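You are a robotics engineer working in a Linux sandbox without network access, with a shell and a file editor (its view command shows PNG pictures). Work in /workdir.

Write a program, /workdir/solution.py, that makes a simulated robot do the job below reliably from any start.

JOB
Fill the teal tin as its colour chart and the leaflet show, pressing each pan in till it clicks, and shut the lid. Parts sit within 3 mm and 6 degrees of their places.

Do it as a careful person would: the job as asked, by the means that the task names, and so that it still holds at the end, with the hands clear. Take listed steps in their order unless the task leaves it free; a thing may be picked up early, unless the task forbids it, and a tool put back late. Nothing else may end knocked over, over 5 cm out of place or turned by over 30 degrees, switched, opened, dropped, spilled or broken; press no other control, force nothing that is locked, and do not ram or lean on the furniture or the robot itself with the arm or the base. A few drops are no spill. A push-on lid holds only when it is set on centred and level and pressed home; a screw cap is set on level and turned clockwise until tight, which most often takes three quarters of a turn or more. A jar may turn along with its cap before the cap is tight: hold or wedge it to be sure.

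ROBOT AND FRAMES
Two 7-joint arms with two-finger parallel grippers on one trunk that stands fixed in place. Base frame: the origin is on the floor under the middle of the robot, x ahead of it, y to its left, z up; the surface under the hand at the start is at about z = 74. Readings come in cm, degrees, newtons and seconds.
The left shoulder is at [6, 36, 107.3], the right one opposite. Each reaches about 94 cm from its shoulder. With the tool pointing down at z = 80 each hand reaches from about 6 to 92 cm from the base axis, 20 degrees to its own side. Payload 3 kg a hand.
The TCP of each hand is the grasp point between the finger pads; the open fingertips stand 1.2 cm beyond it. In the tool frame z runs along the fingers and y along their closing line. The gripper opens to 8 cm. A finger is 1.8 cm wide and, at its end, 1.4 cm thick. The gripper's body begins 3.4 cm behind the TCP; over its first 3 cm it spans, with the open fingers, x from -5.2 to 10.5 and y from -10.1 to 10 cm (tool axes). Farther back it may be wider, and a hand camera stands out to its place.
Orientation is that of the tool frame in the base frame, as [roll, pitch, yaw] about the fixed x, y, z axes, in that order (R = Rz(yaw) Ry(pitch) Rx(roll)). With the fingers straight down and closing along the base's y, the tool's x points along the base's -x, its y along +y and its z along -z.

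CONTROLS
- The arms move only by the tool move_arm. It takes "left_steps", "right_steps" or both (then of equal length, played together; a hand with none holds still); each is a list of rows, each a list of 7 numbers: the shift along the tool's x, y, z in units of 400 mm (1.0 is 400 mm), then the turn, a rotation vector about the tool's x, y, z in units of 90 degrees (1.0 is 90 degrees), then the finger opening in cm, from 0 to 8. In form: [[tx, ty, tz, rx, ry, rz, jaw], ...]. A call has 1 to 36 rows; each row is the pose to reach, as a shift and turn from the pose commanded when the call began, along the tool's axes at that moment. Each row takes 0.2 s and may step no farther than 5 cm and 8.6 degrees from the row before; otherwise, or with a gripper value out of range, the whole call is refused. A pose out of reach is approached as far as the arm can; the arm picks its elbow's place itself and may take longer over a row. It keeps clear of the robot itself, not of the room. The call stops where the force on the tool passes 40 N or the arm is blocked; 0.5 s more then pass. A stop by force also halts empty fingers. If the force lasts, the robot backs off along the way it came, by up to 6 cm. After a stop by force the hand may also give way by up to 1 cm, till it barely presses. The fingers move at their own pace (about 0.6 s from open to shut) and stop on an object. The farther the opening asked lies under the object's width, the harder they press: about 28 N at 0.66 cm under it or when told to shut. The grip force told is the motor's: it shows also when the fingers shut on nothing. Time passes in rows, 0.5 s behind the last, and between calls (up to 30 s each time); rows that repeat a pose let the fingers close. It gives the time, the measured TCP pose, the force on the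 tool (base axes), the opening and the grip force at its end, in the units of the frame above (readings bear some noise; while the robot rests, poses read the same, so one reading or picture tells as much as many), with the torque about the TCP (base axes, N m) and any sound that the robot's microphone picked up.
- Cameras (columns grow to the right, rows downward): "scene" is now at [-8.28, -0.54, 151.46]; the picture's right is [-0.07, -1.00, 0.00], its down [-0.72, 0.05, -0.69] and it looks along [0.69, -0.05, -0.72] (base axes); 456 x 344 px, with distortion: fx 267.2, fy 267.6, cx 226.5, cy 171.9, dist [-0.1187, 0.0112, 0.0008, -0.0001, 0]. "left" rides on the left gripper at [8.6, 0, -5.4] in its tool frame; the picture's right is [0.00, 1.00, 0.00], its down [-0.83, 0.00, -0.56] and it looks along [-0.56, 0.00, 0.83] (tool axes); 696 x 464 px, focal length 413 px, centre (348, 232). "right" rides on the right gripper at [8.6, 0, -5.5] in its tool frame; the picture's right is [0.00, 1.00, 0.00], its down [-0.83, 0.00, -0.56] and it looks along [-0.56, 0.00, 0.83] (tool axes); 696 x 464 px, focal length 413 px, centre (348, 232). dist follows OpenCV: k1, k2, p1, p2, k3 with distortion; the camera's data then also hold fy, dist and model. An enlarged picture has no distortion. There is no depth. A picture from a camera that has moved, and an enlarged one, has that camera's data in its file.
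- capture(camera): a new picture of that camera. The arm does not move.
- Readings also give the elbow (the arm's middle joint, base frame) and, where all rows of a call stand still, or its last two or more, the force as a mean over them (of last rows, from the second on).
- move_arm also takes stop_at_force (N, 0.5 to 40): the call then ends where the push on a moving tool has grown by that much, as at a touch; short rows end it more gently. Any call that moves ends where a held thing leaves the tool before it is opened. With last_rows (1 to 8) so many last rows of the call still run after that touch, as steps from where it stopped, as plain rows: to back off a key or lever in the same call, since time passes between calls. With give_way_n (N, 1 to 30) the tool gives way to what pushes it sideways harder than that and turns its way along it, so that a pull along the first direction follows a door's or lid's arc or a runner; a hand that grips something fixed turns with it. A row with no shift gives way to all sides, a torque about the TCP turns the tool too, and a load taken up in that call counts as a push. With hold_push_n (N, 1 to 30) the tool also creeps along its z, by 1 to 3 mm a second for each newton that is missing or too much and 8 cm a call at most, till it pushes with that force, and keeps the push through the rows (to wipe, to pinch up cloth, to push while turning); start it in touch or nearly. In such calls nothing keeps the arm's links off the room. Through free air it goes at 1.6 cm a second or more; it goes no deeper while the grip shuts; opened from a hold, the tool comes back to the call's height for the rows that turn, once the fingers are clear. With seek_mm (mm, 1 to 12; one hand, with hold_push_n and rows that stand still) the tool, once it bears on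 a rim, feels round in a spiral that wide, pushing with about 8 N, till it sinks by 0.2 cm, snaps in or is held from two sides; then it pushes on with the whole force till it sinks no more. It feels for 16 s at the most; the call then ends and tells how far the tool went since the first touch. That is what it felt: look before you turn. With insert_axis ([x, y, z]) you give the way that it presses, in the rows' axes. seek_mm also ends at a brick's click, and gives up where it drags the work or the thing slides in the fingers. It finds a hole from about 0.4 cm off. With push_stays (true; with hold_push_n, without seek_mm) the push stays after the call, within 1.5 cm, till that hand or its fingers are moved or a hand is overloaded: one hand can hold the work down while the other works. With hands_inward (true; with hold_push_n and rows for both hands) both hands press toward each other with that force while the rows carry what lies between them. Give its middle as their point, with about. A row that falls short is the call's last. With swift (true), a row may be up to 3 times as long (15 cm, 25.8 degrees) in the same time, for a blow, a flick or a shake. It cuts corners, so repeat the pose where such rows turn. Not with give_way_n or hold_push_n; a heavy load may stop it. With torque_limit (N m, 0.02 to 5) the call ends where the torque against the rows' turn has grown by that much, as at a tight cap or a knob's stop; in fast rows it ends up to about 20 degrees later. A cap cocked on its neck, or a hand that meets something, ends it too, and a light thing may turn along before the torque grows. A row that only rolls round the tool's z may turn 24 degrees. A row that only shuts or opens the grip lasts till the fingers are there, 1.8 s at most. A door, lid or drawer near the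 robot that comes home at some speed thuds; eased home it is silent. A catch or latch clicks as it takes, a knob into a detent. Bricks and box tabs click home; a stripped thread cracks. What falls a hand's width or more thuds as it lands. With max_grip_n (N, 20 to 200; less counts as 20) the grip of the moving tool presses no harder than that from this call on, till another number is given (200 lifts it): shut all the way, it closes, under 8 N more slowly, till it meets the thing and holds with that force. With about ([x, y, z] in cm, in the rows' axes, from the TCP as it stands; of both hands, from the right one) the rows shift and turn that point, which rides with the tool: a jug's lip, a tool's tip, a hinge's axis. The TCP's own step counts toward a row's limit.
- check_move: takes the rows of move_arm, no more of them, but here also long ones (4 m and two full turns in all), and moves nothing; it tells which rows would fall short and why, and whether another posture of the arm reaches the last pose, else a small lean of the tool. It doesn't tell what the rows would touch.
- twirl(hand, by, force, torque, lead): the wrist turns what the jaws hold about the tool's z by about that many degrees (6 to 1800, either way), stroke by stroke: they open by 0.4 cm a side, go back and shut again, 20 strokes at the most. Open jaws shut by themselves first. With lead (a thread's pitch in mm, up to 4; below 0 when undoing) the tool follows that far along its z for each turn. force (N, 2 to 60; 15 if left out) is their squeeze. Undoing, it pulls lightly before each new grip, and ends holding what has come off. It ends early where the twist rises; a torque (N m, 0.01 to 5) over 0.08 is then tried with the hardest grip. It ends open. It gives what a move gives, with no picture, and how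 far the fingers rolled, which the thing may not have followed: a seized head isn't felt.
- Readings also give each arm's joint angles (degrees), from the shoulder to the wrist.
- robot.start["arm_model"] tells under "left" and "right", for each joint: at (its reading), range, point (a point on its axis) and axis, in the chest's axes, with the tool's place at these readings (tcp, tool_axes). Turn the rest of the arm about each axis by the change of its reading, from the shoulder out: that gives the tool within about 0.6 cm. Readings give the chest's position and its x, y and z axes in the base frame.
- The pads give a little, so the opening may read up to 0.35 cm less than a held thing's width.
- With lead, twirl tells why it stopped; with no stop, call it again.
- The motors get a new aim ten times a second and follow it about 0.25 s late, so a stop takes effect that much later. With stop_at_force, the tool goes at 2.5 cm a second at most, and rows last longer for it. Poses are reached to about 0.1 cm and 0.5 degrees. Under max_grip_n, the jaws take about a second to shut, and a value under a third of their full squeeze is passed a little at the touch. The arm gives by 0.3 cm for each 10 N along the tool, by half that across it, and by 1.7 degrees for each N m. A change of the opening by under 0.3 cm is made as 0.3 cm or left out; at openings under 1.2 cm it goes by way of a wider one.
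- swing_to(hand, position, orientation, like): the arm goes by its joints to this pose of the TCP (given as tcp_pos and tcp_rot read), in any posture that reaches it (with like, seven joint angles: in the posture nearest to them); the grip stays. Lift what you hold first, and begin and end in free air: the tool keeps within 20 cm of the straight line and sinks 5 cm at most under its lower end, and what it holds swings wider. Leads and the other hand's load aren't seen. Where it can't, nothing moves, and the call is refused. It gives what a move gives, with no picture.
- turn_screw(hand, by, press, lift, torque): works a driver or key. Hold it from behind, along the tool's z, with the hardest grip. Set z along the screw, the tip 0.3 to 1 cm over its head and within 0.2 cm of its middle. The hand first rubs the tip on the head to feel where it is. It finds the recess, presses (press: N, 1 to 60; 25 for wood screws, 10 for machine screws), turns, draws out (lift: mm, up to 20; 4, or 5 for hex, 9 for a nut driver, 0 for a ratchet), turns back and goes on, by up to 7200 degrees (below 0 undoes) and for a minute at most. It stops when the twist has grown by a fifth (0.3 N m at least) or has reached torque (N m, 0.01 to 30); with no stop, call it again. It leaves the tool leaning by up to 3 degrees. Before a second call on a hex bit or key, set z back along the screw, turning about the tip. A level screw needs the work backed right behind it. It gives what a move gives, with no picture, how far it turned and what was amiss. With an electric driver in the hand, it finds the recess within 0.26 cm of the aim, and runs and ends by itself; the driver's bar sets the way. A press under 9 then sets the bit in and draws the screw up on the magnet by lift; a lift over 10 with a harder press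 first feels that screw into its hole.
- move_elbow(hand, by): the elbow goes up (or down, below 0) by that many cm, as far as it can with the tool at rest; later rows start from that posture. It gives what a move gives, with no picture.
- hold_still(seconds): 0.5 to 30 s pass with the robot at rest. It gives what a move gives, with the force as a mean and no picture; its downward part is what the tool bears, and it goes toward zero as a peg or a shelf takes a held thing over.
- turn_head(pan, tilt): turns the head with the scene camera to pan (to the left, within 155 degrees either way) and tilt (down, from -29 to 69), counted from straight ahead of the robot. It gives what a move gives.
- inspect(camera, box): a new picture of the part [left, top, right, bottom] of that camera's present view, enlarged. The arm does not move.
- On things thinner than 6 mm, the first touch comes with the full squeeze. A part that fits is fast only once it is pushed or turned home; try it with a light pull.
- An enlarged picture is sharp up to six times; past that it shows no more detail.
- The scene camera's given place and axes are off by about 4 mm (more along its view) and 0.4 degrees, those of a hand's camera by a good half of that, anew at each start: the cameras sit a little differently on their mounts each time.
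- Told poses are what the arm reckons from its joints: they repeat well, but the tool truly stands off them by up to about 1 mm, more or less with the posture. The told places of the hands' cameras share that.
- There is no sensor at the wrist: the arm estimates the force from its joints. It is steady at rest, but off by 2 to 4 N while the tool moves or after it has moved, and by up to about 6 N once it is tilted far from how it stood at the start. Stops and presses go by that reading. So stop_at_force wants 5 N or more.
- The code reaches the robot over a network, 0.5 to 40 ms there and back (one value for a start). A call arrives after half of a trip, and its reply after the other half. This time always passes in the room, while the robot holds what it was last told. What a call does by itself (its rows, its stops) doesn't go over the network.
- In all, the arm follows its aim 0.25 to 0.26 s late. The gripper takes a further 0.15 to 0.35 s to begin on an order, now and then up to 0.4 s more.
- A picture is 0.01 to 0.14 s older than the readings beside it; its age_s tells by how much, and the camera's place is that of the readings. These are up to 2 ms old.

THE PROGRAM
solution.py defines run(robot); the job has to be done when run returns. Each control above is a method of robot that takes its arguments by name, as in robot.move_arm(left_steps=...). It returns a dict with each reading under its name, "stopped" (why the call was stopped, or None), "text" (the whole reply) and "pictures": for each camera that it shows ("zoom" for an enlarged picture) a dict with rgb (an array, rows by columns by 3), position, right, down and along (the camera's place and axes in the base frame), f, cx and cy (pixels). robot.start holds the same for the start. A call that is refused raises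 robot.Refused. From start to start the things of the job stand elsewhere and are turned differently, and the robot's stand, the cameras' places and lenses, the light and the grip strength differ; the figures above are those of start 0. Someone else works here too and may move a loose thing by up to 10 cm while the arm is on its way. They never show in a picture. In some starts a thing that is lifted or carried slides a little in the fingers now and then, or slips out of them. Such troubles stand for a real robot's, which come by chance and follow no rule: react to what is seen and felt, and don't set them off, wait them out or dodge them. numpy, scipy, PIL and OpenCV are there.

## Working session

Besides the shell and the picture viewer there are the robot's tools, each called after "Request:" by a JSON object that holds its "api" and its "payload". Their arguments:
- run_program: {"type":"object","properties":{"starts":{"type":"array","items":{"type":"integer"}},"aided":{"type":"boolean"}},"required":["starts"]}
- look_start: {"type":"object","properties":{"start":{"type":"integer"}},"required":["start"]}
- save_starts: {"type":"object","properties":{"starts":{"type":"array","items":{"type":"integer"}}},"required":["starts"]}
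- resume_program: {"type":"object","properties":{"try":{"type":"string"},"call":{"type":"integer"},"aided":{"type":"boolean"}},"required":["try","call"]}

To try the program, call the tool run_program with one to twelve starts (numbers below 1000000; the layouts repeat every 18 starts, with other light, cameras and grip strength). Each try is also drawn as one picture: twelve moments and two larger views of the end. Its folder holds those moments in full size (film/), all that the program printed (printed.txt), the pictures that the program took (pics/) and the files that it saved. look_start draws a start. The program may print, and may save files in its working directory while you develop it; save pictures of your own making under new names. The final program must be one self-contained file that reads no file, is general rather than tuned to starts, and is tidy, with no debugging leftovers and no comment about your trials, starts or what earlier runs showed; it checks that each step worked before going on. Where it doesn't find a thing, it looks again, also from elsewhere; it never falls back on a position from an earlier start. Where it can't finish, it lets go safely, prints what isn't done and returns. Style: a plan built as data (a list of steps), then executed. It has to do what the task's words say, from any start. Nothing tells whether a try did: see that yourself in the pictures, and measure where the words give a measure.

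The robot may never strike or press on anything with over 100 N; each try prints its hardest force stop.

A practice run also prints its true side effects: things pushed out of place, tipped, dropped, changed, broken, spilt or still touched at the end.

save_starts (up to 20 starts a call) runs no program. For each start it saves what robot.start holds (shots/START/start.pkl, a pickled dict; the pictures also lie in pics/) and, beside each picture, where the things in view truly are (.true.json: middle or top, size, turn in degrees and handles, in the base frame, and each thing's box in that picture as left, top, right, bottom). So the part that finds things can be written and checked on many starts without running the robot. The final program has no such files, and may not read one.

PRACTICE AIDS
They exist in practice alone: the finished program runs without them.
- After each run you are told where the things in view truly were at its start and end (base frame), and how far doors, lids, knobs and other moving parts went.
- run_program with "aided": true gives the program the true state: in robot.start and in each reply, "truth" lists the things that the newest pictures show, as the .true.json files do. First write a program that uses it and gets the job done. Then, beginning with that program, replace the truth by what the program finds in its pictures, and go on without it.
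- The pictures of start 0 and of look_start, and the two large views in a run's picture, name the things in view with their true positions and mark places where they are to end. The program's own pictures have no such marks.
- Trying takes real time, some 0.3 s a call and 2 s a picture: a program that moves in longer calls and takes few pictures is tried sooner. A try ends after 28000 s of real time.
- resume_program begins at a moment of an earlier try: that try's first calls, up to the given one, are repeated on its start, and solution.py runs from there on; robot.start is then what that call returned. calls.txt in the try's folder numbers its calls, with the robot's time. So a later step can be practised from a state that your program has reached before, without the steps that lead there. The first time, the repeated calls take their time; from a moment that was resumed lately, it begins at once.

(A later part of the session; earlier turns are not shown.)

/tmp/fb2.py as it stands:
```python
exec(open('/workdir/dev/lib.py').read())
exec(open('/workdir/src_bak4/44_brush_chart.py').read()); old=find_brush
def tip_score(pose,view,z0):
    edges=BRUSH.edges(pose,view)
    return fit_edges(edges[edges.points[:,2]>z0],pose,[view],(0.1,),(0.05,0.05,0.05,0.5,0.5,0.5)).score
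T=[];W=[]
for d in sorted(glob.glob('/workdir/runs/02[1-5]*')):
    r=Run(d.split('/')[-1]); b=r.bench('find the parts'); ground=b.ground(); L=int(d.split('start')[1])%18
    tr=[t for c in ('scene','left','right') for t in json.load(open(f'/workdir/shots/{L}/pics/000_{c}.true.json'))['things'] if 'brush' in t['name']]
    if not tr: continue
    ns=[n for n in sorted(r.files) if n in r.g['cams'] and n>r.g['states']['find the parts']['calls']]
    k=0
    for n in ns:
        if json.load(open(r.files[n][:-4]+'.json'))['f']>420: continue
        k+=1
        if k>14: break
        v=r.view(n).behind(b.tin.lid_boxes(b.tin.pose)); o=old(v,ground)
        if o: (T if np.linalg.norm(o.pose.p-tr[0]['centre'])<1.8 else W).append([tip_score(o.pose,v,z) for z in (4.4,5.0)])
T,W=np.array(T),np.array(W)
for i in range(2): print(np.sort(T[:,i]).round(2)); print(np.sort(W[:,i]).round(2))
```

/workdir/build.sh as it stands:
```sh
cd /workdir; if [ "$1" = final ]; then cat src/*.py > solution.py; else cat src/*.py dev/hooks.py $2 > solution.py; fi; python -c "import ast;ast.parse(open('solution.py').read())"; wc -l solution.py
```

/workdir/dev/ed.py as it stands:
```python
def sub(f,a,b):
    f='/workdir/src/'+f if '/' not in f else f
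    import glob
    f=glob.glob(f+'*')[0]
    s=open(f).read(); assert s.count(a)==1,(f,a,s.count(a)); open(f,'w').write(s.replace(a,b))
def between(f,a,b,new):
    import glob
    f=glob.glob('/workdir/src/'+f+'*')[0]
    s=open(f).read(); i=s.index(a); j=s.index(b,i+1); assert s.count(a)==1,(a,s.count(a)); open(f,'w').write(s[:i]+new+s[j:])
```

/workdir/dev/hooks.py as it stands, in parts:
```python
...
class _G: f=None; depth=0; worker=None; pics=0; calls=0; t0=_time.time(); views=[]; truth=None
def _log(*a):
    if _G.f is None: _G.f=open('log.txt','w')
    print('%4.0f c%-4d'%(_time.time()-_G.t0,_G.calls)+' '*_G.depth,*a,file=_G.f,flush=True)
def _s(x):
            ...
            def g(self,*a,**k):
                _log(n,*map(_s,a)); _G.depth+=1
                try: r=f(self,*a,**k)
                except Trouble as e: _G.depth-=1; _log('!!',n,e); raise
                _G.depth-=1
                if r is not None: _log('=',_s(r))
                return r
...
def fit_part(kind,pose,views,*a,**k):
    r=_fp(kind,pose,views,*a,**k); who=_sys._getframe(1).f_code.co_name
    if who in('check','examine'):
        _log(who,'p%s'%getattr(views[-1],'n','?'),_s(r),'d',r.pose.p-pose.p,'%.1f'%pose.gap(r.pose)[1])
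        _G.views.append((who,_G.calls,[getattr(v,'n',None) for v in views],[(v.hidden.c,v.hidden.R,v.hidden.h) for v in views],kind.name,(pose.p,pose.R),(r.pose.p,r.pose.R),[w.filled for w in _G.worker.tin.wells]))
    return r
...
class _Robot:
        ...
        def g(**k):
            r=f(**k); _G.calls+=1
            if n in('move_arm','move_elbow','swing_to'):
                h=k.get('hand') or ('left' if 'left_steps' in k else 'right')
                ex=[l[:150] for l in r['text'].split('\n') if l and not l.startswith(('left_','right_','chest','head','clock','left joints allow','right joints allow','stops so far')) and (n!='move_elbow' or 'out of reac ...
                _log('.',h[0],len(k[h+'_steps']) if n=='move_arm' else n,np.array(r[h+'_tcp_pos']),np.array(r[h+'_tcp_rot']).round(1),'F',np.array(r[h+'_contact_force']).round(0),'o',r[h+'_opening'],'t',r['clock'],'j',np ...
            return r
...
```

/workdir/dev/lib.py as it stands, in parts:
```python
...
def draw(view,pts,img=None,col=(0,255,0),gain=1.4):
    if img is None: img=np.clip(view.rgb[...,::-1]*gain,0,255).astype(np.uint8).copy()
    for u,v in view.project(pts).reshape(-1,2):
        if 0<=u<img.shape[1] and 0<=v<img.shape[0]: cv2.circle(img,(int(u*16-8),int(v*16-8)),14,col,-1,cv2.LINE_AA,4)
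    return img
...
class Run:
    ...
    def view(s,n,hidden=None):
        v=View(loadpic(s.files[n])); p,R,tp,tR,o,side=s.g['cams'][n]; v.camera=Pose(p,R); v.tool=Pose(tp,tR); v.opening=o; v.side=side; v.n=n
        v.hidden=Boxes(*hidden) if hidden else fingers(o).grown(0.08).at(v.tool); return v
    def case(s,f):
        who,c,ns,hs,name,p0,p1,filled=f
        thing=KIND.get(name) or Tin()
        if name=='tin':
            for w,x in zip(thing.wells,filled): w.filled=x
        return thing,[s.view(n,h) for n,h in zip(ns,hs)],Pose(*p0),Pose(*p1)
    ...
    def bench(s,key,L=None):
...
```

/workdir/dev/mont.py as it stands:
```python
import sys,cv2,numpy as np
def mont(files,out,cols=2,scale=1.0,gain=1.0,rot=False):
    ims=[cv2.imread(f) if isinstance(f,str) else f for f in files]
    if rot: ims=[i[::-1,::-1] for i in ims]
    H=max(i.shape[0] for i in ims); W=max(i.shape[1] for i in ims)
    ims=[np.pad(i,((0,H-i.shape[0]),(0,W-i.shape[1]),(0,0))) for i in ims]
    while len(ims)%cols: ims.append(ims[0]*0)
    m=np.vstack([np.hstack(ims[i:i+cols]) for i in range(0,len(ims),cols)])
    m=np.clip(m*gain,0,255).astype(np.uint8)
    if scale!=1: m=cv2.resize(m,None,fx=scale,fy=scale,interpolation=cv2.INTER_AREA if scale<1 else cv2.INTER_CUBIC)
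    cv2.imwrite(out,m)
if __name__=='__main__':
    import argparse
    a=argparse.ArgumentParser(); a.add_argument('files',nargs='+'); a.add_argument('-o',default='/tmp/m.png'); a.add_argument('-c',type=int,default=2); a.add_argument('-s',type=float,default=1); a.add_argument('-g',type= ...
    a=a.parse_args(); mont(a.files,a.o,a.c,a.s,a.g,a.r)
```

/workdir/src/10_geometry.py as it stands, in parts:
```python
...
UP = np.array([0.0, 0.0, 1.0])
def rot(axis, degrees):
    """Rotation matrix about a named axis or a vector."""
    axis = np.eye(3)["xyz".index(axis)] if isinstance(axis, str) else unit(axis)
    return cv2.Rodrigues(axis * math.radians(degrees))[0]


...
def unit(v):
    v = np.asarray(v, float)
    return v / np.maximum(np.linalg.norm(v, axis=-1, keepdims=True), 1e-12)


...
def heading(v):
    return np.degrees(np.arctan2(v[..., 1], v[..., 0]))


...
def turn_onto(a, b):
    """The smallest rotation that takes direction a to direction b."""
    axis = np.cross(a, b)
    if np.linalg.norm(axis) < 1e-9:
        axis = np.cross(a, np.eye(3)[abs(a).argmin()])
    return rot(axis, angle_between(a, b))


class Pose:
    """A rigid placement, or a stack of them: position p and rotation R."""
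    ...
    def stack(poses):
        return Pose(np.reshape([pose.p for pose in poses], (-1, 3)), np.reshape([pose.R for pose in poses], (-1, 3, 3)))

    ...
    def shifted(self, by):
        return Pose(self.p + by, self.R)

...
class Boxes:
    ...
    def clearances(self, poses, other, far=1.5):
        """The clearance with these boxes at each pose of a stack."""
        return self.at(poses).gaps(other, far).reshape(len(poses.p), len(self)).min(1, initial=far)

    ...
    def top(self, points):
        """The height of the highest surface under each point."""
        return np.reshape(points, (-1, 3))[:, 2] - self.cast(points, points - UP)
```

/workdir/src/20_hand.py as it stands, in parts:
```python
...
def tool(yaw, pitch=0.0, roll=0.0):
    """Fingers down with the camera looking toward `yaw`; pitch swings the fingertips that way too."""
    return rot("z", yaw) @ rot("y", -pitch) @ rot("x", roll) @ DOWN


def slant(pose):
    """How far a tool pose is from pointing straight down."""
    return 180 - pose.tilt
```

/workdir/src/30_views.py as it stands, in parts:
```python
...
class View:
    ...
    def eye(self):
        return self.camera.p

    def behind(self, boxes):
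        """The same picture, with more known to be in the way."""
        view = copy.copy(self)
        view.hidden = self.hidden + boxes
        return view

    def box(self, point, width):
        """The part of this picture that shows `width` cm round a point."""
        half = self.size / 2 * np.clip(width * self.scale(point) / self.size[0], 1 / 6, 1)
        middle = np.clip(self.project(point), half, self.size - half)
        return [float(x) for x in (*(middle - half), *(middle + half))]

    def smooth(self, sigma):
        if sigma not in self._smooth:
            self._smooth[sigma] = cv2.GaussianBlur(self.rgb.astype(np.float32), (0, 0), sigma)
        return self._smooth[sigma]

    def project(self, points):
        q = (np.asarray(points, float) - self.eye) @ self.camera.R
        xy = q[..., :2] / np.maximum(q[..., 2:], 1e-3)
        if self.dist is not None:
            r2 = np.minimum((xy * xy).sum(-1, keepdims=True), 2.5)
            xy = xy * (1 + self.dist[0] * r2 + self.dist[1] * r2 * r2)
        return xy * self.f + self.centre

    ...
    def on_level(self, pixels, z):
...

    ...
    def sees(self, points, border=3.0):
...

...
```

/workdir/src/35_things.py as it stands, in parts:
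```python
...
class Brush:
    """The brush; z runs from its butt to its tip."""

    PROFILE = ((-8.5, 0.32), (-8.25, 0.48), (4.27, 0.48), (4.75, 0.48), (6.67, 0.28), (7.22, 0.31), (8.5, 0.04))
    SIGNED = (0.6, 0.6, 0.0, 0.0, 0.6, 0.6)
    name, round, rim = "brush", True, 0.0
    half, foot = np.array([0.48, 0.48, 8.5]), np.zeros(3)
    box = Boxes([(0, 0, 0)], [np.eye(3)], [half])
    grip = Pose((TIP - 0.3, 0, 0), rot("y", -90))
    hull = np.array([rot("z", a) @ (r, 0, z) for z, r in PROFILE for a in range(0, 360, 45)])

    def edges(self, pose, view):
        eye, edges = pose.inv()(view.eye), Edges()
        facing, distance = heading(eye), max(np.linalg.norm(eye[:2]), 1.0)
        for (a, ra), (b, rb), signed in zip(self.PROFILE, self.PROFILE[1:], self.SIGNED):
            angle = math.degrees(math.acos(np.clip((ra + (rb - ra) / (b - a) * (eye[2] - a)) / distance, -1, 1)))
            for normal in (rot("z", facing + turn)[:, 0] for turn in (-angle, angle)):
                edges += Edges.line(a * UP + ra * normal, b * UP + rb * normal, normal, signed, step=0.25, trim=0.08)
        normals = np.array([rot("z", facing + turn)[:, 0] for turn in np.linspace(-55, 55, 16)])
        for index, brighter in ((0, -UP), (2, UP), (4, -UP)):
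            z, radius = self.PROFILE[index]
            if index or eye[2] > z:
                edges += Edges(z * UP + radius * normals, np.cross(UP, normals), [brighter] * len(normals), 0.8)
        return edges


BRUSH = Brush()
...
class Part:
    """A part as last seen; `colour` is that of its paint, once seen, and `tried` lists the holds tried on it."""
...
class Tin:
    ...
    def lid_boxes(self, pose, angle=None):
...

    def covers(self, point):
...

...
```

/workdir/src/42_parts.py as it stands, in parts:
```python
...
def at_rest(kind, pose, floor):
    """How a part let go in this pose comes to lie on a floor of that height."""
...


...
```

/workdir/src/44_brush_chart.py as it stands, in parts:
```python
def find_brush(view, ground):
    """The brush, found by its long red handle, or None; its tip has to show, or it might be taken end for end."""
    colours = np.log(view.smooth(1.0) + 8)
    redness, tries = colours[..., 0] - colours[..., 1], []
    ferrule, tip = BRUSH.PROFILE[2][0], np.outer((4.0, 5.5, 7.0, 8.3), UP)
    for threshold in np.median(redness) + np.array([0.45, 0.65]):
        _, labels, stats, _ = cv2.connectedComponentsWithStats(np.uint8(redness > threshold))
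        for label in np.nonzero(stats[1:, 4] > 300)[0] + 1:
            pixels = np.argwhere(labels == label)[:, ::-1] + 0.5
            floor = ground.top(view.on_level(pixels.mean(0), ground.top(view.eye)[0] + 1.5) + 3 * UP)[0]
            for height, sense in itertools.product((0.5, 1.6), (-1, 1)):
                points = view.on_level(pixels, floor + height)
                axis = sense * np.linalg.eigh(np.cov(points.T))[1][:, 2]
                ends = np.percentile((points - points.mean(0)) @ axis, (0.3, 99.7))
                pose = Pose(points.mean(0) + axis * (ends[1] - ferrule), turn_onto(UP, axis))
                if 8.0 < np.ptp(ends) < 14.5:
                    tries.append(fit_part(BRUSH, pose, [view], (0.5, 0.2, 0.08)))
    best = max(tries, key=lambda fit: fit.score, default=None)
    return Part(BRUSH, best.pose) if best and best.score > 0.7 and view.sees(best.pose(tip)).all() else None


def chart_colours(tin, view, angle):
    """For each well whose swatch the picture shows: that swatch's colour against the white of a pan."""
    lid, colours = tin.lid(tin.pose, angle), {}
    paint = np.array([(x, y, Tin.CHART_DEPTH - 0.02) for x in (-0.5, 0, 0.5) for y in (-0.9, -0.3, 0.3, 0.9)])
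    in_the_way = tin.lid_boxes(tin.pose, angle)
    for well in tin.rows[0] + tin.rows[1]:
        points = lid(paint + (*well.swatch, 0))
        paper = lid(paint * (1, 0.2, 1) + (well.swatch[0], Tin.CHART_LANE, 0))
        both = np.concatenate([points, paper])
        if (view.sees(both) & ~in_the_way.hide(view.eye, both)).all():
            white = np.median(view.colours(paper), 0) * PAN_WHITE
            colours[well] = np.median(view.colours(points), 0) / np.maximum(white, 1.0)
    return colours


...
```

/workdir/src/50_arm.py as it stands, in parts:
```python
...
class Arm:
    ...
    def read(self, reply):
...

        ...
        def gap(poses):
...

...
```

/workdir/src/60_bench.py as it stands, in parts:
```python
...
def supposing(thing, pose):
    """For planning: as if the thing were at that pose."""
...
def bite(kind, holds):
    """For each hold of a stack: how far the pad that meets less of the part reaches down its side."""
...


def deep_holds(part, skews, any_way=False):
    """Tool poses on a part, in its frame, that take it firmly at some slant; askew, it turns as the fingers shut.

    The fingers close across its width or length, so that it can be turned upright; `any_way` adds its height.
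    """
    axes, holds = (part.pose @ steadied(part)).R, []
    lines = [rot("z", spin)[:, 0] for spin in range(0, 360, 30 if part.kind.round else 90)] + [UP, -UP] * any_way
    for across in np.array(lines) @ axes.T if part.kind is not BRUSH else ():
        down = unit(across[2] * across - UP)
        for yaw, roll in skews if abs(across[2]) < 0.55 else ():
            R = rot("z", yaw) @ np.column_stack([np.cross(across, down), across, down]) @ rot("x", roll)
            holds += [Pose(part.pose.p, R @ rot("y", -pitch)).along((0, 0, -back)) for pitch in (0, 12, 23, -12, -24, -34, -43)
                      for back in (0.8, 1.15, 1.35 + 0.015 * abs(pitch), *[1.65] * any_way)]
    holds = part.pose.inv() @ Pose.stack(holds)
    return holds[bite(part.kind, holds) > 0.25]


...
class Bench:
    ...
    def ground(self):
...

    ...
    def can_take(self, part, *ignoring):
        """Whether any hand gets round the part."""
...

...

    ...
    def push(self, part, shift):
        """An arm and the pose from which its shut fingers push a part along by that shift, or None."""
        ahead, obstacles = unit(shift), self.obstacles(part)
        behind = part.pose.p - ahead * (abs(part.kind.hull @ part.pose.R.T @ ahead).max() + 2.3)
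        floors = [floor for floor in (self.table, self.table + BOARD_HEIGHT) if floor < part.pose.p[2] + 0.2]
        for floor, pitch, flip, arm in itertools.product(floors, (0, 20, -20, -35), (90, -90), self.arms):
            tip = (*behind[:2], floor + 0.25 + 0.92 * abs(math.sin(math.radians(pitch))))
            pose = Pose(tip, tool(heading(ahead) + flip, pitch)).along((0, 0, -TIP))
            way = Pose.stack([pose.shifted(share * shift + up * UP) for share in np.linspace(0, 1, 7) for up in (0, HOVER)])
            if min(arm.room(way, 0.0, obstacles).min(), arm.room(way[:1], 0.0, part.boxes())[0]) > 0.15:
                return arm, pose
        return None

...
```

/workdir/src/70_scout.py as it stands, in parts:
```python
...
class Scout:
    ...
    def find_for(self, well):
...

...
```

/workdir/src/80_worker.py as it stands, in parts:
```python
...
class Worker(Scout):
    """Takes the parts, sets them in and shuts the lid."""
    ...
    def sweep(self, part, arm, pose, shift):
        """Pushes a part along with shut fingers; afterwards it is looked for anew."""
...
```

```bash
cd /workdir && python - <<'E'
exec(open('dev/ed.py').read())
between('44','def find_brush','def chart_colours','''def tip_contrast(pose, view):
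    """How much the tip of a brush at this pose stands out from what lies on both sides of it."""
    axis = pose(np.outer(np.arange(4.7, 7.8, 0.2), UP))
    aside = 0.8 * unit(np.cross(pose.R[:, 2], view.eye - pose.p))
    on, *beside = (np.log(view.colours(axis + side * aside) + 8) for side in (0, -1, 1))
    return np.median(np.linalg.norm(beside - on, axis=2).min(0) * view.sees(axis))


def find_brush(view, ground):
    """The brush, found by its long red handle, or None; its tip has to show, or it might be taken end for end."""
    colours = np.log(view.smooth(1.0) + 8)
    redness, tries = colours[..., 0] - colours[..., 1], []
    for threshold in np.median(redness) + np.array([0.45, 0.65]):
        _, labels, stats, _ = cv2.connectedComponentsWithStats(np.uint8(redness > threshold))
        for label in np.nonzero(stats[1:, 4] > 300)[0] + 1:
            pixels = np.argwhere(labels == label)[:, ::-1] + 0.5
            floor = ground.top(view.on_level(pixels.mean(0), ground.top(view.eye)[0] + 1.5) + 3 * UP)[0]
            for height, sense in itertools.product((0.5, 1.6), (-1, 1)):
                points = view.on_level(pixels, floor + height)
                axis = sense * np.linalg.eigh(np.cov(points.T))[1][:, 2]
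                ends = np.percentile((points - points.mean(0)) @ axis, (0.3, 99.7))
                pose = Pose(points.mean(0) + axis * (ends[1] - BRUSH.FERRULE), turn_onto(UP, axis))
                if 8.0 < np.ptp(ends) < 14.5:
                    fit = fit_part(BRUSH, pose, [view], (0.5, 0.2, 0.08))
                    contrast = tip_contrast(fit.pose, view)
                    if fit.score > 0.7 and contrast > 0.33:
                        tries.append((fit.score + 0.3 * contrast, Part(BRUSH, fit.pose)))
    return max(tries, key=lambda pair: pair[0], default=(0, None))[1]


''')
sub('35','''    PROFILE = ((-8.5, 0.32), (-8.25, 0.48), (4.27, 0.48),''','''    FERRULE = 4.27
    PROFILE = ((-8.5, 0.32), (-8.25, 0.48), (FERRULE, 0.48),''')
E
cat > /tmp/fb4.py <<'E'
exec(open('/workdir/dev/lib.py').read())
new=find_brush
exec(open('/workdir/src_bak4/44_brush_chart.py').read()); old=find_brush
cnt={}; ims=[]
for d in sorted(glob.glob('/workdir/runs/02[1-5]*')):
    r=Run(d.split('/')[-1]); b=r.bench('find the parts'); ground=b.ground(); st=r.g['states']; L=int(d.split('start')[1])%18
    tr=[t for c in ('scene','left','right') for t in json.load(open(f'/workdir/shots/{L}/pics/000_{c}.true.json'))['things'] if 'brush' in t['name']]
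    late=st.get('set in the brush',{}).get('calls',1e9); end=st.get('find the filled tin',st['end'])['calls']
    ns=[n for n in sorted(r.files) if n in r.g['cams'] and (st['find the parts']['calls']<n<st['bring the tin within reach']['calls'] or late<n<min(end,late+90)) and json.load(open(r.files[n][:-4]+'.json'))['f']<420]
    for n in ns:
        v=r.view(n).behind(r.bench('end').tin.lid_boxes(r.bench('end').tin.pose) if n>late else b.tin.lid_boxes(b.tin.pose)); o,w=old(v,ground),new(v,ground)
        key=(n>late,bool(o),bool(w),bool(w and tr and np.linalg.norm(w.pose.p-tr[0]['centre'])<1.8)); cnt[key]=cnt.get(key,0)+1
        if n>late and (bool(o)!=bool(w) or (o and o.pose.gap(w.pose)[0]>0.8)):
            print(d[-11:],n,o and o.pose.p.round(1),o and round(tip_contrast(o.pose,v),2),w and w.pose.p.round(1))
            q=o or w; im=None
            for x,col in ((o,(0,0,255)),(w,(0,255,0))):
                if x: im=draw(v,x.pose(np.outer(np.arange(4.3,8.5,0.4),UP)),im,col)
            u,ww=np.clip(v.project(q.pose.p),150,v.size-150).astype(int); ims.append(im[ww-150:ww+150,u-150:u+150])
print(cnt)
ims=ims[:12]
while len(ims)%4: ims.append(ims[0]*0)
if ims: cv2.imwrite('/tmp/c8_h.png',np.vstack([np.hstack(ims[i:i+4]) for i in range(0,len(ims),4)]))
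E
python /tmp/fb4.py
```

```text
021_start57 602 None None [ 73.5 -57.3  74.6]
021_start57 615 None None [ 73.5 -57.2  74.6]
021_start57 617 [ 73.5 -57.2  74.6] 0.24 None
021_start57 641 None None [ 73.4 -57.2  74.6]
021_start57 654 None None [ 73.4 -57.3  74.6]
021_start57 657 [ 73.5 -57.3  74.5] 0.28 None
021_start65 532 [ 75.7 -39.9  75.5] 0.28 None
021_start68 470 [ 65.3 -40.9  75.5] 0.37 [ 65.3 -41.3  76.3]
021_start71 539 [ 70.5 -29.9  75.2] 0.23 [ 70.6 -30.4  76.3]
022_start64 569 [ 75.6 -26.9  75.4] 0.52 [ 75.6 -30.4  76.2]
/023_start0 803 None None [ 75.6 -30.2  75.8]
/023_start0 818 [ 70.9 -28.   75. ] 0.05 [ 67.1 -29.9  75.1]
/023_start0 826 [ 66.9 -29.8  75.2] 0.24 None
/023_start0 833 None None [ 67.  -29.7  75.1]
/023_start4 911 [ 70.6 -27.6  75.7] 0.47 [ 70.6 -30.5  76.2]
/024_start8 794 [ 75.6 -30.3  75.9] 0.32 [ 75.6 -26.   75.6]
/025_start4 665 None None [ 70.6 -30.5  76.2]
/025_start4 687 None None [ 67.9 -21.4  74.9]
/025_start4 703 None None [ 68.  -22.6  75.2]
025_start73 799 None None [ 52.8 -17.7  75.2]
/025_start8 665 [ 75.6 -29.9  75.1] 0.31 None
/025_start8 679 [ 70.2 -23.1  75.2] 0.03 None
{(False, True, True, True): 26, (False, False, False, False): 26, (True, False, False, False): 160, (True, False, True, False): 8, (True, True, False, False): 6, (True, True, True, False): 26, (True, True, True, True): 5, (True, False, True, True): 2}
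```

View /tmp/c8_h.png

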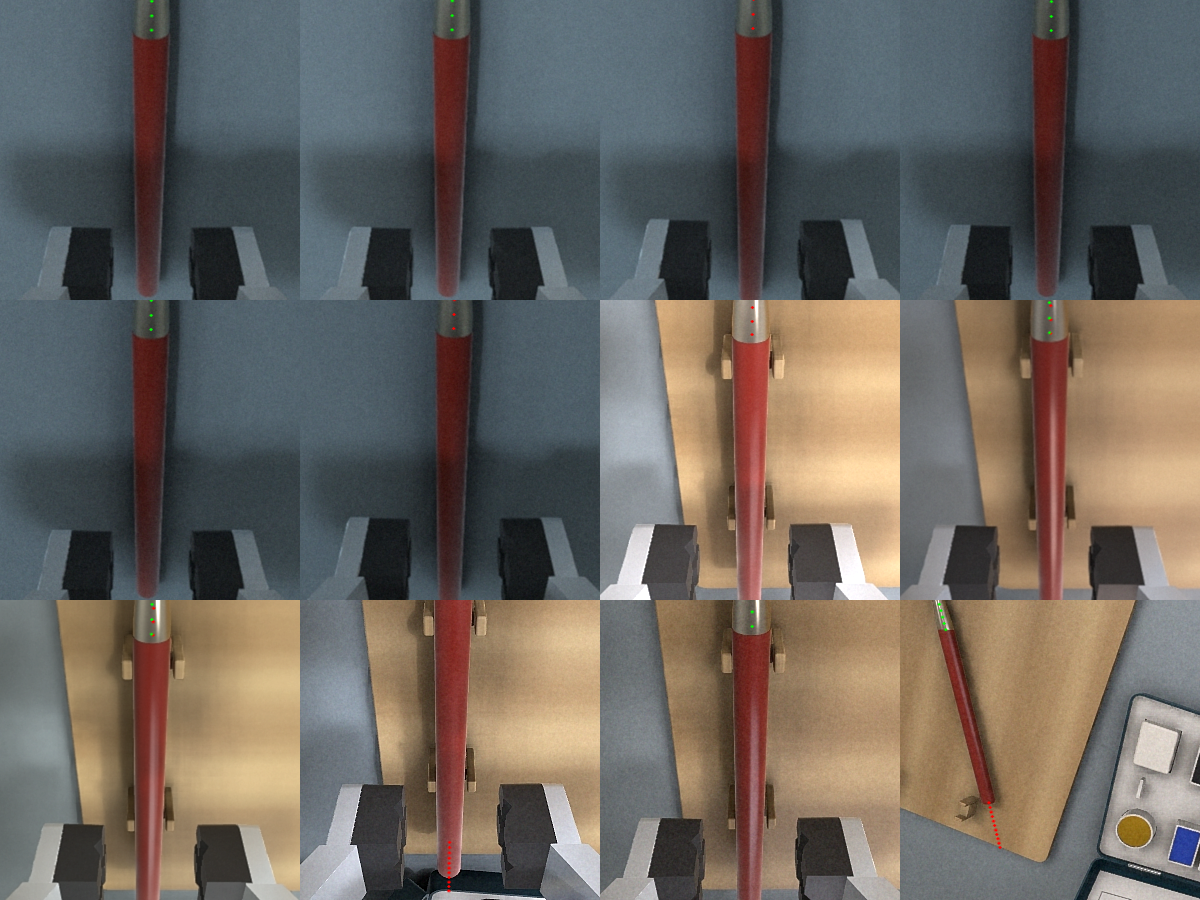

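```bash
cd /workdir && python - <<'E'
exec(open('dev/ed.py').read())
sub('44','''    """How much the tip of a brush at this pose stands out from what lies on both sides of it."""''','''    """How much the tip of a brush at this pose stands out from what lies on both sides; mere shade counts less."""''')
sub('44','''    on, *beside = (np.log(view.colours(axis + side * aside) + 8) for side in (0, -1, 1))
''','''    on, *beside = (np.log(view.colours(axis + side * aside) + 8) @ (np.eye(3) - 0.25) for side in (0, -1, 1))
''')
sub('44','''contrast > 0.33:
                        tries.append((fit.score + 0.3 * contrast,''','''contrast > 0.1:
                        tries.append((fit.score + contrast,''')
s=open('/tmp/fb2.py').read()
i=s.index('def tip_score'); j=s.index('T=[]')
s=s[:i]+'def tip_score(pose,view,z0): return tip_contrast(pose,view)\n'+s[j:].replace('range(2)','range(1)')+'''
r=Run('021_start57'); g=r.bench('end').ground()
print([round(float(tip_contrast(o.pose,r.view(n))),2) for n in (617,657) for o in [old(r.view(n),g)]])
for pat in ('025_start75','024_start57','025_start73','025_start72','024_start30'):
    r=Run(pat); b=r.bench('end'); c=r.g['states']['set in the brush']['calls']
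    for f in [f for f in r.fits if f[0]=='check' and f[4]=='brush' and f[1]>c][:5]:
        t,vs,p0,p1=r.case(f); print(pat,f[1],p1.p.round(1),'%.0f'%np.linalg.norm(vs[0].eye-p1.p),round(float(tip_contrast(p1,vs[0])),2))
'''
open('/tmp/fb5.py','w').write(s)
E
python /tmp/fb5.py
```

```text
[0.15 0.22 0.22 0.22 0.22 0.22 0.23 0.25 0.25 0.25 0.25 0.25 0.26 0.26 0.26 0.26 0.27 0.27 0.27 0.28 0.28 0.28 0.28 0.28 0.28 0.28 0.28 0.28 0.28 0.28 0.29 0.29 0.29
 0.29 0.3  0.3  0.3  0.31 0.31 0.32 0.32 0.32 0.33 0.34]
[0.01 0.04 0.04 0.04 0.05 0.05 0.05 0.05 0.06 0.06 0.06 0.06 0.07 0.07 0.07 0.07 0.07 0.08]
[0.19, 0.2]
025_start75 872 [ 70.6 -40.5  76.3] 13 0.22
025_start75 994 [ 86.5 -28.4  74.4] 44 0.27
024_start57 773 [ 70.7 -40.5  76.3] 14 0.22
024_start57 797 [ 61.2 -34.5  74.4] 36 0.35
024_start57 810 [ 60.9 -34.1  75.3] 34 0.17
024_start57 812 [ 61.  -34.   74.9] 12 0.0
025_start73 771 [ 65.  -25.9  76.2] 13 0.2
025_start73 790 [ 55.  -14.   74.9] 34 0.02
025_start73 797 [ 52.8 -17.7  75.3] 34 0.2
025_start73 799 [ 52.7 -17.6  75.3] 13 0.22
025_start72 730 [ 76.9 -28.7  76.3] 14 0.22
025_start72 750 [ 74.1 -24.5  74.9] 39 0.38
025_start72 758 [ 73.8 -24.1  74.9] 13 0.19
025_start72 779 [66.7 -6.  75. ] 14 0.0
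024_start30 777 [ 80.  -39.8  76.2] 13 0.21
024_start30 799 [ 75.3 -31.2  75.1] 38 0.39
024_start30 802 [ 75.4 -31.2  75.1] 13 0.21
```

```bash
cd /workdir && python - <<'E'
exec(open('dev/ed.py').read())
sub('44','contrast > 0.1:','contrast > 0.11:')
sub('60','bite(part.kind, holds) > 0.25]','bite(part.kind, holds) > 0.45]')
E
python dev/plansim.py "range(18)" | grep -v "^XX"; python - <<'E'
exec(open('/workdir/dev/lib.py').read())
for run in ('025_start74','022_start38'):
  r=Run(run)
  for key in ('set in the front row, pan 5','end'):
    b=r.bench(key)
    if not b.parts: continue
    part=min(b.parts,key=lambda p:np.linalg.norm(p.pose.p-(84.3,-1.2,75))); t=time.time(); s=b.sweep(part)
    print(part.pose.p,b.can_take(part),s and (s[0].side,s[1].p,slant(s[1]),s[2]),time.time()-t)
E
```

```text
0 [] (0.5s) L R10 L>L L R R L>L L R L4 L L R R R lid right 14 1.8s
1 [] (0.5s) L R L L R L L L R L18 L L R R R lid right 0 0.9s
2 [] SHIFT right [-10.5   0.    0. ] 21 (4.4s) L>R R12 R L15>R R L>R L>R L>R R23~>R L>R R30~>R L12>L R11 R R7 lid right 0 9.4s
3 [] SHIFT right [-1.5  0.   0. ] 0 (1.6s) R R R>R L12>37L R43~>R L R19 R R R R34>R L R R R lid right 0 2.9s
4 [] (0.4s) L R L L R L L L R L L12>L L R R R lid right 7 1.0s
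5 [] SHIFT right [ 0. -4.  0.] 0 (14.5s) L43>R R L>R L>R R L>R [large brown pan>]L23>18L L>L R L>R R R R R R lid right 0 24.0s
6 [] SHIFT right [-3.  0.  0.] 0 (0.5s) R R R L12>R R L>R L L R L>R R14 L12>R R11 R R lid right 21 4.8s
7 [] (0.5s) R12~>6R R>R L L R L L>L L R L L L R R24 R lid right 0 2.8s
8 [] (0.5s) L R L L R L>R L>L L R7>R L L13 L R16 R R lid right 14 3.4s
9 [] (0.5s) L R L L R R L L R L L L R R R lid right 0 0.9s
10 [] (0.5s) L R18 L>R L>R R L>R L L R L>L L R>L R R R lid right 14 5.8s
11 [] (0.5s) R>R R18 R R9 R L>R L L R L>R R L>R R R R lid right 14 3.3s
12 [] SHIFT right [-4.5  0.   0. ] -14 (1.8s) L>R R12 R R R12>36R L12>R L24>L L R L>R R R R R R lid right 14 7.3s
13 [] SHIFT left [-4.5  0.   0. ] -7 (0.6s) L R>L L L R L>R L22 L R>R L L L R R9 R lid right 21 4.7s
14 [] (0.4s) L R L L R L L L R L L R24>5L R R R lid right 0 0.9s
15 [] SHIFT right [-7.5  0.   0. ] 21 (2.4s) L>R R11 L>R L23>R R L>R L34>R L>R R L>R R L23>R R R R7 lid right 0 13.5s
16 [] (0.4s) L R20 L L R L>R L L5 R21 R12>36R L L R R18 R lid right 0 1.4s
17 [] (0.5s) L5 R16 L6 L R>R L L34>L L R L13 L L R16 R R lid right 0 1.2s
[84.448 -1.203 75.012] False None 0.2155165672302246
[87.662 -1.004 75.048] False None 0.2820284366607666
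[84.157 -1.426 74.999] False ('right', array([83.161,  2.152, 76.399]), np.float64(35.0), array([ 0.339, -3.986,  0.   ])) 0.11313247680664062
```

```bash
cd /workdir && cat > /tmp/sw.py <<'E'
exec(open('/workdir/dev/lib.py').read())
r=Run('025_start74')
for key in ('set in the front row, pan 5','end'):
    self=r.bench(key); part=min(self.parts,key=lambda p:np.linalg.norm(p.pose.p-(84.3,-1.2,75)))
    kind, start, ground, things = part.kind, part.pose, self.ground(), self.things(part)
    square = heading(start.R[:, abs(start.R[2]).argmin()]); print(start.p,square)
    for length, turn in itertools.product((4,), (0, 90, 180, 270, 45, 135, 225, 315)):
        shift = length * rot("z", square + turn)[:, 0]
        way = Pose.stack([start.shifted(share * shift) for share in np.linspace(0, 1, 9)])
        off_ground, off_things = (kind.box.clearances(way, boxes) for boxes in (ground, things))
        floors = ground.top(way[-1](1.3 * kind.hull) + 3 * UP)
        with supposing(part, at_rest(kind, way[-1], floors[0])): ct=self.can_take(part)
        print(shift.round(1),off_ground[0].round(2),off_ground.min().round(2),off_things.min().round(1),np.ptp(floors).round(1),bool(self.push(part,shift)),ct)
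E
python /tmp/sw.py
```

```text
[84.448 -1.203 75.012] -174.6879621544887
[-4.  -0.4  0. ] -0.29 -0.29 1.5 0.6 False True
[ 0.4 -4.   0. ] -0.29 -0.29 1.5 0.0 False True
[4.  0.4 0. ] -0.29 -0.41 1.5 0.6 False False
[-0.4  4.   0. ] -0.29 -0.84 1.5 0.0 True True
[-2.6 -3.1  0. ] -0.29 -0.29 1.5 0.0 False True
[ 3.1 -2.6  0. ] -0.29 -0.29 1.5 0.0 False True
[2.6 3.1 0. ] -0.29 -0.84 1.5 0.6 False False
[-3.1  2.6  0. ] -0.29 -0.84 1.5 0.0 False True
[87.662 -1.004 75.048] 172.7891386803307
[-4.   0.5  0. ] -0.31 -0.62 1.5 0.6 False True
[-0.5 -4.   0. ] -0.31 -0.31 1.5 0.0 False True
[ 4.  -0.5  0. ] -0.31 -0.31 1.5 0.0 False False
[0.5 4.  0. ] -0.31 -0.86 1.5 0.6 False False
[-3.2 -2.5  0. ] -0.31 -0.31 1.5 0.0 False True
[ 2.5 -3.2  0. ] -0.31 -0.31 1.5 0.0 False False
[3.2 2.5 0. ] -0.31 -0.86 1.5 0.0 False False
[-2.5  3.2  0. ] -0.31 -0.86 1.5 0.0 False True
```

```bash
cd /workdir && python - <<'E'
exec(open('dev/ed.py').read())
sub('60','''        for floor, pitch, flip, arm in itertools.product(floors, (0, 20, -20, -35), (90, -90), self.arms):
''','''        yaws = sorted(range(0, 360, 30), key=lambda yaw: (yaw % 90 > 0, abs(yaw % 180 - 90)))
        for floor, yaw, pitch, arm in itertools.product(floors, yaws, (0, 20, -25, -40), self.arms):
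''')
sub('60','tool(heading(ahead) + flip, pitch)','tool(heading(ahead) + yaw, pitch)')
E
python - <<'E'
exec(open('/workdir/dev/lib.py').read())
for run in ('025_start74','022_start38'):
  r=Run(run)
  for key in ('set in the front row, pan 5','end'):
    b=r.bench(key)
    if not b.parts: continue
    part=min(b.parts,key=lambda p:np.linalg.norm(p.pose.p-(84.3,-1.2,75))); t=time.time(); s=b.sweep(part)
    print(part.pose.p,b.can_take(part),s and (s[0].side,s[1].p,slant(s[1]),s[1].yaw,s[2]),time.time()-t)
E
cat > dev/sweeps.py <<'E'


# ======== development: push every leaning part off its edge before it is taken
_f0=Worker.fetch; _sw=set()
def _f1(self,well):
    part=self.find_for(well)
    if well.name not in _sw and part.pose.tilt>8 and part.kind is not BRUSH and not self.tin.covers(part.pose.p):
        s=self.bench.sweep(part)
        if s:
            _sw.add(well.name); _log('DEVSWEEP',_s(part),s[2]); return self.sweep(part,*s)
    return _f0(self,well)
Worker.fetch=_f1
E
sh build.sh dev dev/sweeps.py
```

```text
[84.448 -1.203 75.012] False ('right', array([83.343,  2.36 , 76.36 ]), np.float64(39.99999999999997), np.float64(5.312037845511284), array([ 0.37 , -3.983,  0.   ])) 0.20621728897094727
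[87.662 -1.004 75.048] False None 1.4708802700042725
[84.157 -1.426 74.999] False ('left', array([83.078,  2.145, 76.399]), np.float64(39.99999999999997), np.float64(4.868567895053992), array([ 0.339, -3.986,  0.   ])) 0.19872450828552246
2430 solution.py
```

Request:
{"api": "run_program", "payload": {"starts": [74,75,2]}}

```text
start 74: the program ran to its end; ended at 1092 s after 754 calls; force stops 0; side effects: none; picture: runs/026_start74/film.png
truly, at the start (base frame, cm): teal tin middle [78.9, -17.7, 74.8], turned 163.0 degrees; white eraser middle [76.0, -51.2, 75.2], turned 37.0 degrees; travel brush middle [85.6, -40.5, 76.2], turned -90.0 degrees; large green pan middle [68.3, 16.1, 75.4], turned -86.0 degrees; large red pan middle [66.1, 9.9, 75.4], turned 174.0 degrees; large grey pan middle [84.2, -1.2, 75.2], turned 95.0 degrees; large blue pan middle [78.9, 18.9, 75.4], turned 16.0 degrees; large yellow pan middle [73.8, 19.3, 75.4], turned -163.0 degrees; large brown pan middle [76.3, 2.9, 75.4], turned -86.0 degrees; large pink pan middle [84.4, 19.9, 75.3], turned -118.0 degrees; large black pan middle [83.1, 8.0, 75.4], turned 152.0 degrees; large teal pan middle [80.3, 13.9, 75.4], turned -99.0 degrees; large purple pan middle [70.1, -45.9, 75.4], turned -127.0 degrees; large beige pan middle [81.1, -36.2, 75.4], turned 75.0 degrees; large orange pan middle [67.7, -51.4, 75.2], turned -145.0 degrees; round gold pan middle [70.6, -40.3, 75.4], turned -67.0 degrees
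truly, at the end (base frame, cm): teal tin middle [70.5, -13.5, 74.8], turned 170.0 degrees; white eraser middle [62.8, -8.6, 75.1], turned 170.0 degrees; travel brush middle [70.7, -13.5, 75.5], turned 170.0 degrees; large green pan middle [77.6, -11.2, 75.1], turned -10.0 degrees; large red pan middle [73.7, -17.6, 75.1], turned -9.0 degrees; large grey pan middle [69.6, -9.8, 75.1], turned 170.0 degrees; large blue pan middle [65.7, -16.2, 75.1], turned 169.0 degrees; large yellow pan middle [79.0, -18.6, 75.1], turned -10.0 degrees; large brown pan middle [72.2, -10.2, 75.1], turned -11.0 degrees; large pink pan middle [71.0, -17.1, 75.1], turned -10.0 degrees; large black pan middle [66.9, -9.3, 75.1], turned 170.0 degrees; large teal pan middle [80.2, -11.7, 75.1], turned 170.0 degrees; large purple pan middle [68.3, -16.7, 75.1], turned 169.0 degrees; large beige pan middle [74.9, -10.7, 75.1], turned -10.0 degrees; large orange pan middle [76.3, -18.1, 75.1], turned 171.0 degrees; round gold pan middle [61.6, -15.4, 75.1], turned 122.0 degrees
The tin is filled and shut.
calls 754 real 577 s

start 75: the program ran to its end; ended at 866 s after 647 calls; force stops 0; side effects: none; picture: runs/026_start75/film.png
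truly, at the start (base frame, cm): teal tin middle [64.2, -17.1, 74.8], turned 96.0 degrees; white eraser middle [58.8, -44.8, 75.4], turned 88.0 degrees; travel brush middle [70.6, -40.5, 76.2], turned -90.0 degrees; large green pan middle [53.0, 16.5, 75.4], turned 38.0 degrees; large red pan middle [62.3, -1.4, 75.2], turned -96.0 degrees; large grey pan middle [51.9, -2.3, 75.1], turned 37.0 degrees; large blue pan middle [63.2, 16.1, 75.4], turned -82.0 degrees; large yellow pan middle [55.0, 10.3, 75.4], turned 138.0 degrees; large brown pan middle [69.9, 3.1, 75.4], turned -137.0 degrees; large pink pan middle [72.6, 21.6, 75.1], turned -94.0 degrees; large black pan middle [71.3, 9.6, 75.4], turned -87.0 degrees; large teal pan middle [69.6, -1.9, 75.1], turned -71.0 degrees; large purple pan middle [52.0, -32.9, 75.4], turned -172.0 degrees; large beige pan middle [66.8, -45.1, 75.4], turned 37.0 degrees; large orange pan middle [54.8, -51.8, 74.8], turned -86.0 degrees; round gold pan middle [59.8, -33.4, 75.4], turned 14.0 degrees
truly, at the end (base frame, cm): teal tin middle [63.3, -17.0, 74.8], turned 96.0 degrees; white eraser middle [65.8, -8.1, 75.1], turned -84.0 degrees; travel brush middle [63.3, -16.9, 75.5], turned 96.0 degrees; large green pan middle [67.4, -23.1, 75.1], turned 96.0 degrees; large red pan middle [60.2, -21.1, 75.1], turned -84.0 degrees; large grey pan middle [66.6, -15.0, 75.1], turned 96.0 degrees; large blue pan middle [59.3, -13.1, 75.1], turned 96.0 degrees; large yellow pan middle [60.7, -26.5, 75.1], turned -84.0 degrees; large brown pan middle [66.9, -17.7, 75.1], turned -84.0 degrees; large pink pan middle [59.9, -18.4, 75.1], turned -84.0 degrees; large black pan middle [66.3, -12.3, 75.1], turned 96.0 degrees; large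 teal pan middle [67.7, -25.8, 75.1], turned 96.0 degrees; large purple pan middle [59.6, -15.8, 75.1], turned -84.0 degrees; large beige pan middle [67.1, -20.4, 75.1], turned 95.0 degrees; large orange pan middle [60.5, -23.8, 75.1], turned 96.0 degrees; round gold pan middle [58.9, -8.9, 75.1], turned -158.0 degrees
set in the back row, pan 5: the pan is not where it was
The tin is filled and shut.
calls 647 real 439 s

start 2: the program ran to its end; ended at 1167 s after 801 calls; force stops 0; side effects: none; picture: runs/026_start2/film.png
truly, at the start (base frame, cm): teal tin middle [78.9, -17.7, 74.8], turned 163.0 degrees; white eraser middle [76.0, -51.2, 75.2], turned 37.0 degrees; travel brush middle [85.6, -40.5, 76.2], turned -90.0 degrees; large green pan middle [68.3, 16.1, 75.4], turned -86.0 degrees; large red pan middle [66.1, 9.9, 75.4], turned 174.0 degrees; large grey pan middle [84.2, -1.2, 75.2], turned 95.0 degrees; large blue pan middle [78.9, 18.9, 75.4], turned 16.0 degrees; large yellow pan middle [73.8, 19.3, 75.4], turned -163.0 degrees; large brown pan middle [76.3, 2.9, 75.4], turned -86.0 degrees; large pink pan middle [84.4, 19.9, 75.3], turned -118.0 degrees; large black pan middle [83.1, 8.0, 75.4], turned 152.0 degrees; large teal pan middle [80.3, 13.9, 75.4], turned -99.0 degrees; large purple pan middle [70.1, -45.9, 75.4], turned -127.0 degrees; large beige pan middle [81.1, -36.2, 75.4], turned 75.0 degrees; large orange pan middle [67.7, -51.4, 75.2], turned -145.0 degrees; round gold pan middle [70.6, -40.3, 75.4], turned -67.0 degrees
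truly, at the end (base frame, cm): teal tin middle [70.6, -17.2, 74.8], turned 169.0 degrees; white eraser middle [62.9, -12.2, 75.1], turned 169.0 degrees; travel brush middle [70.8, -17.2, 75.5], turned 169.0 degrees; large green pan middle [77.7, -15.0, 75.1], turned -11.0 degrees; large red pan middle [73.7, -21.4, 75.1], turned -12.0 degrees; large grey pan middle [69.7, -13.5, 75.1], turned 169.0 degrees; large blue pan middle [65.8, -19.8, 75.1], turned 169.0 degrees; large yellow pan middle [79.0, -22.4, 75.1], turned -11.0 degrees; large brown pan middle [72.4, -14.0, 75.1], turned -10.0 degrees; large pink pan middle [71.1, -20.9, 75.1], turned -11.0 degrees; large black pan middle [67.1, -13.0, 75.1], turned 169.0 degrees; large teal pan middle [80.3, -15.5, 75.1], turned -11.0 degrees; large purple pan middle [68.4, -20.3, 75.1], turned -11.0 degrees; large beige pan middle [75.0, -14.5, 75.1], turned 169.0 degrees; large orange pan middle [76.4, -21.9, 75.1], turned 170.0 degrees; round gold pan middle [61.6, -19.0, 75.1], turned 125.0 degrees
set in the back row, pan 6: the pan is not where it was
set in the front row, pan 6: the pan is not where it was
The tin is filled and shut.
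calls 801 real 603 s
```

```bash
cd /workdir && for s in 74 75 2; do echo == $s; grep -E "DEVSWEEP|sweep|!!|check (left|right)" runs/026_start$s/log.txt | sed 's/  */ /g' | awk '/DEVSWEEP|sweep pan|sweep er/{n=3} n>0{print; n--; next} /!!/{print}' | grep -v "DEVSWEEP" | sed 's/\[0\.[^]]*\]//; s/\[1\.[^]]*\]//' | cut -c1-150; done
```

```text
== 74
 87 c115 sweep pan([ 67.57 -51.62 75.16] y35.1 t12.3) right ([ 70.44 -49.6 76.01] y125.1 t0.0) [-3.27 -2.3 0. ]
 88 c116 check right pan([ 67.57 -51.62 75.16] y35.1 t12.3)
 94 c124 check right pan([ 65.21 -53.59 74.79] y35.2 t0.0)
 134 c190 sweep pan([84.48 19.98 75.33] y62.4 t21.8) left ([82.63 16.86 76.25] y155.9 t20.0) [1.63 3.65 0. ]
 137 c195 check left pan([84.48 19.98 75.33] y62.4 t21.8)
 143 c203 check left pan([85.79 22.66 74.83] y66.2 t0.0)
 262 c378 sweep pan([68.48 16.29 75.31] y-85.4 t11.9) left ([68.2 19.81 76.03] y-175.4 t0.0) [ 0.32 -3.99 0. ]
 265 c382 check left pan([68.48 16.29 75.31] y-85.4 t11.9)
 266 c384 check left pan([68.27 16.1 75.42] y-86.0 t0.0)
 421 c538 sweep pan([84.44 -1.21 75.02] y95.7 t29.0) right ([83.33 2.36 76.36] y5.3 t40.0) [ 0.37 -3.98 0. ]
 422 c540 check right pan([84.44 -1.21 75.02] y95.7 t29.0)
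 429 c550 check right pan([84.6 -4.13 74.69] y-84.4 t0.0)
 492 c641 sweep eraser([ 75.89 -51.38 75.2 ] y37.2 t11.1) right ([ 78.87 -49.02 76.08] y128.3 t0.0) [-3.14 -2.48 0. ]
 495 c646 check right eraser([ 75.89 -51.38 75.2 ] y37.2 t11.1)
 501 c654 check right eraser([ 73.65 -53.59 74.77] y38.8 t3.1)
== 75
 118 c170 sweep pan([72.7 21.63 75.13] y-32.2 t89.4) left ([72.49 18.53 76.05] y-3.9 t0.0) 
 124 c176 check left pan([72.7 21.63 75.13] y-32.2 t89.4)
 131 c186 check left pan([72.84 24.65 75.18] y-108.8 t90.0)
 172 c251 !! take the pan is not where it was
 172 c251 !! fill the pan is not where it was
 299 c452 sweep pan([51.92 -2.28 74.99] y36.7 t9.9) right ([54.26 0.43 76.4 ] y-53.3 t40.0) [-3.21 -2.39 0. ]
 301 c456 check right pan([51.92 -2.28 74.99] y36.7 t9.9)
 308 c465 check right pan([49.62 -4.17 74.81] y42.3 t0.0)
== 2
 84 c112 sweep pan([ 67.67 -51.51 75.11] y35.0 t12.4) right ([ 70.55 -49.49 76.08] y125.0 t0.0) [-3.28 -2.29 0. ]
 86 c113 check right pan([ 67.67 -51.51 75.11] y35.0 t12.4)
 92 c121 check right pan([ 65.39 -53.39 74.79] y34.9 t0.0)
 132 c183 sweep pan([84.52 19.78 75.37] y62.1 t22.1) left ([85.59 15.48 76.31] y20.7 t25.0) [-1.41 3.74 0. ]
 137 c189 check left pan([84.52 19.78 75.37] y62.1 t22.1)
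 143 c198 check left pan([83.86 21.99 74.96] y87.0 t0.0)
 214 c298 !! take the pan is not where it was
 214 c298 !! fill the pan is not where it was
 437 c573 sweep pan([84.35 -1.4 75.2 ] y95.3 t28.7) right ([83.26 2.16 76.37] y5.0 t40.0) [ 0.35 -3.98 0. ]
 439 c576 check right pan([84.35 -1.4 75.2 ] y95.3 t28.7)
 440 c577 sweep pan([84.22 -1.06 75.29] y92.8 t34.5) left ([83.23 2.55 76.37] y3.4 t40.0) [ 0.24 -3.99 0. ]
 446 c584 check left pan([84.22 -1.06 75.29] y92.8 t34.5)
 452 c591 check right pan([84.27 -1.09 75.2 ] y93.7 t22.7)
 481 c637 !! take the pan is not where it was
 481 c637 !! fill the pan is not where it was
 515 c692 sweep eraser([ 75.99 -51.32 75.18] y37.0 t11.4) right ([ 78.99 -48.97 76.14] y128.1 t0.0) [-3.15 -2.47 0. ]
 518 c695 check right eraser([ 75.99 -51.32 75.18] y37.0 t11.4)
 524 c703 check right eraser([ 73.92 -53.51 74.88] y38.8 t4.1)
```

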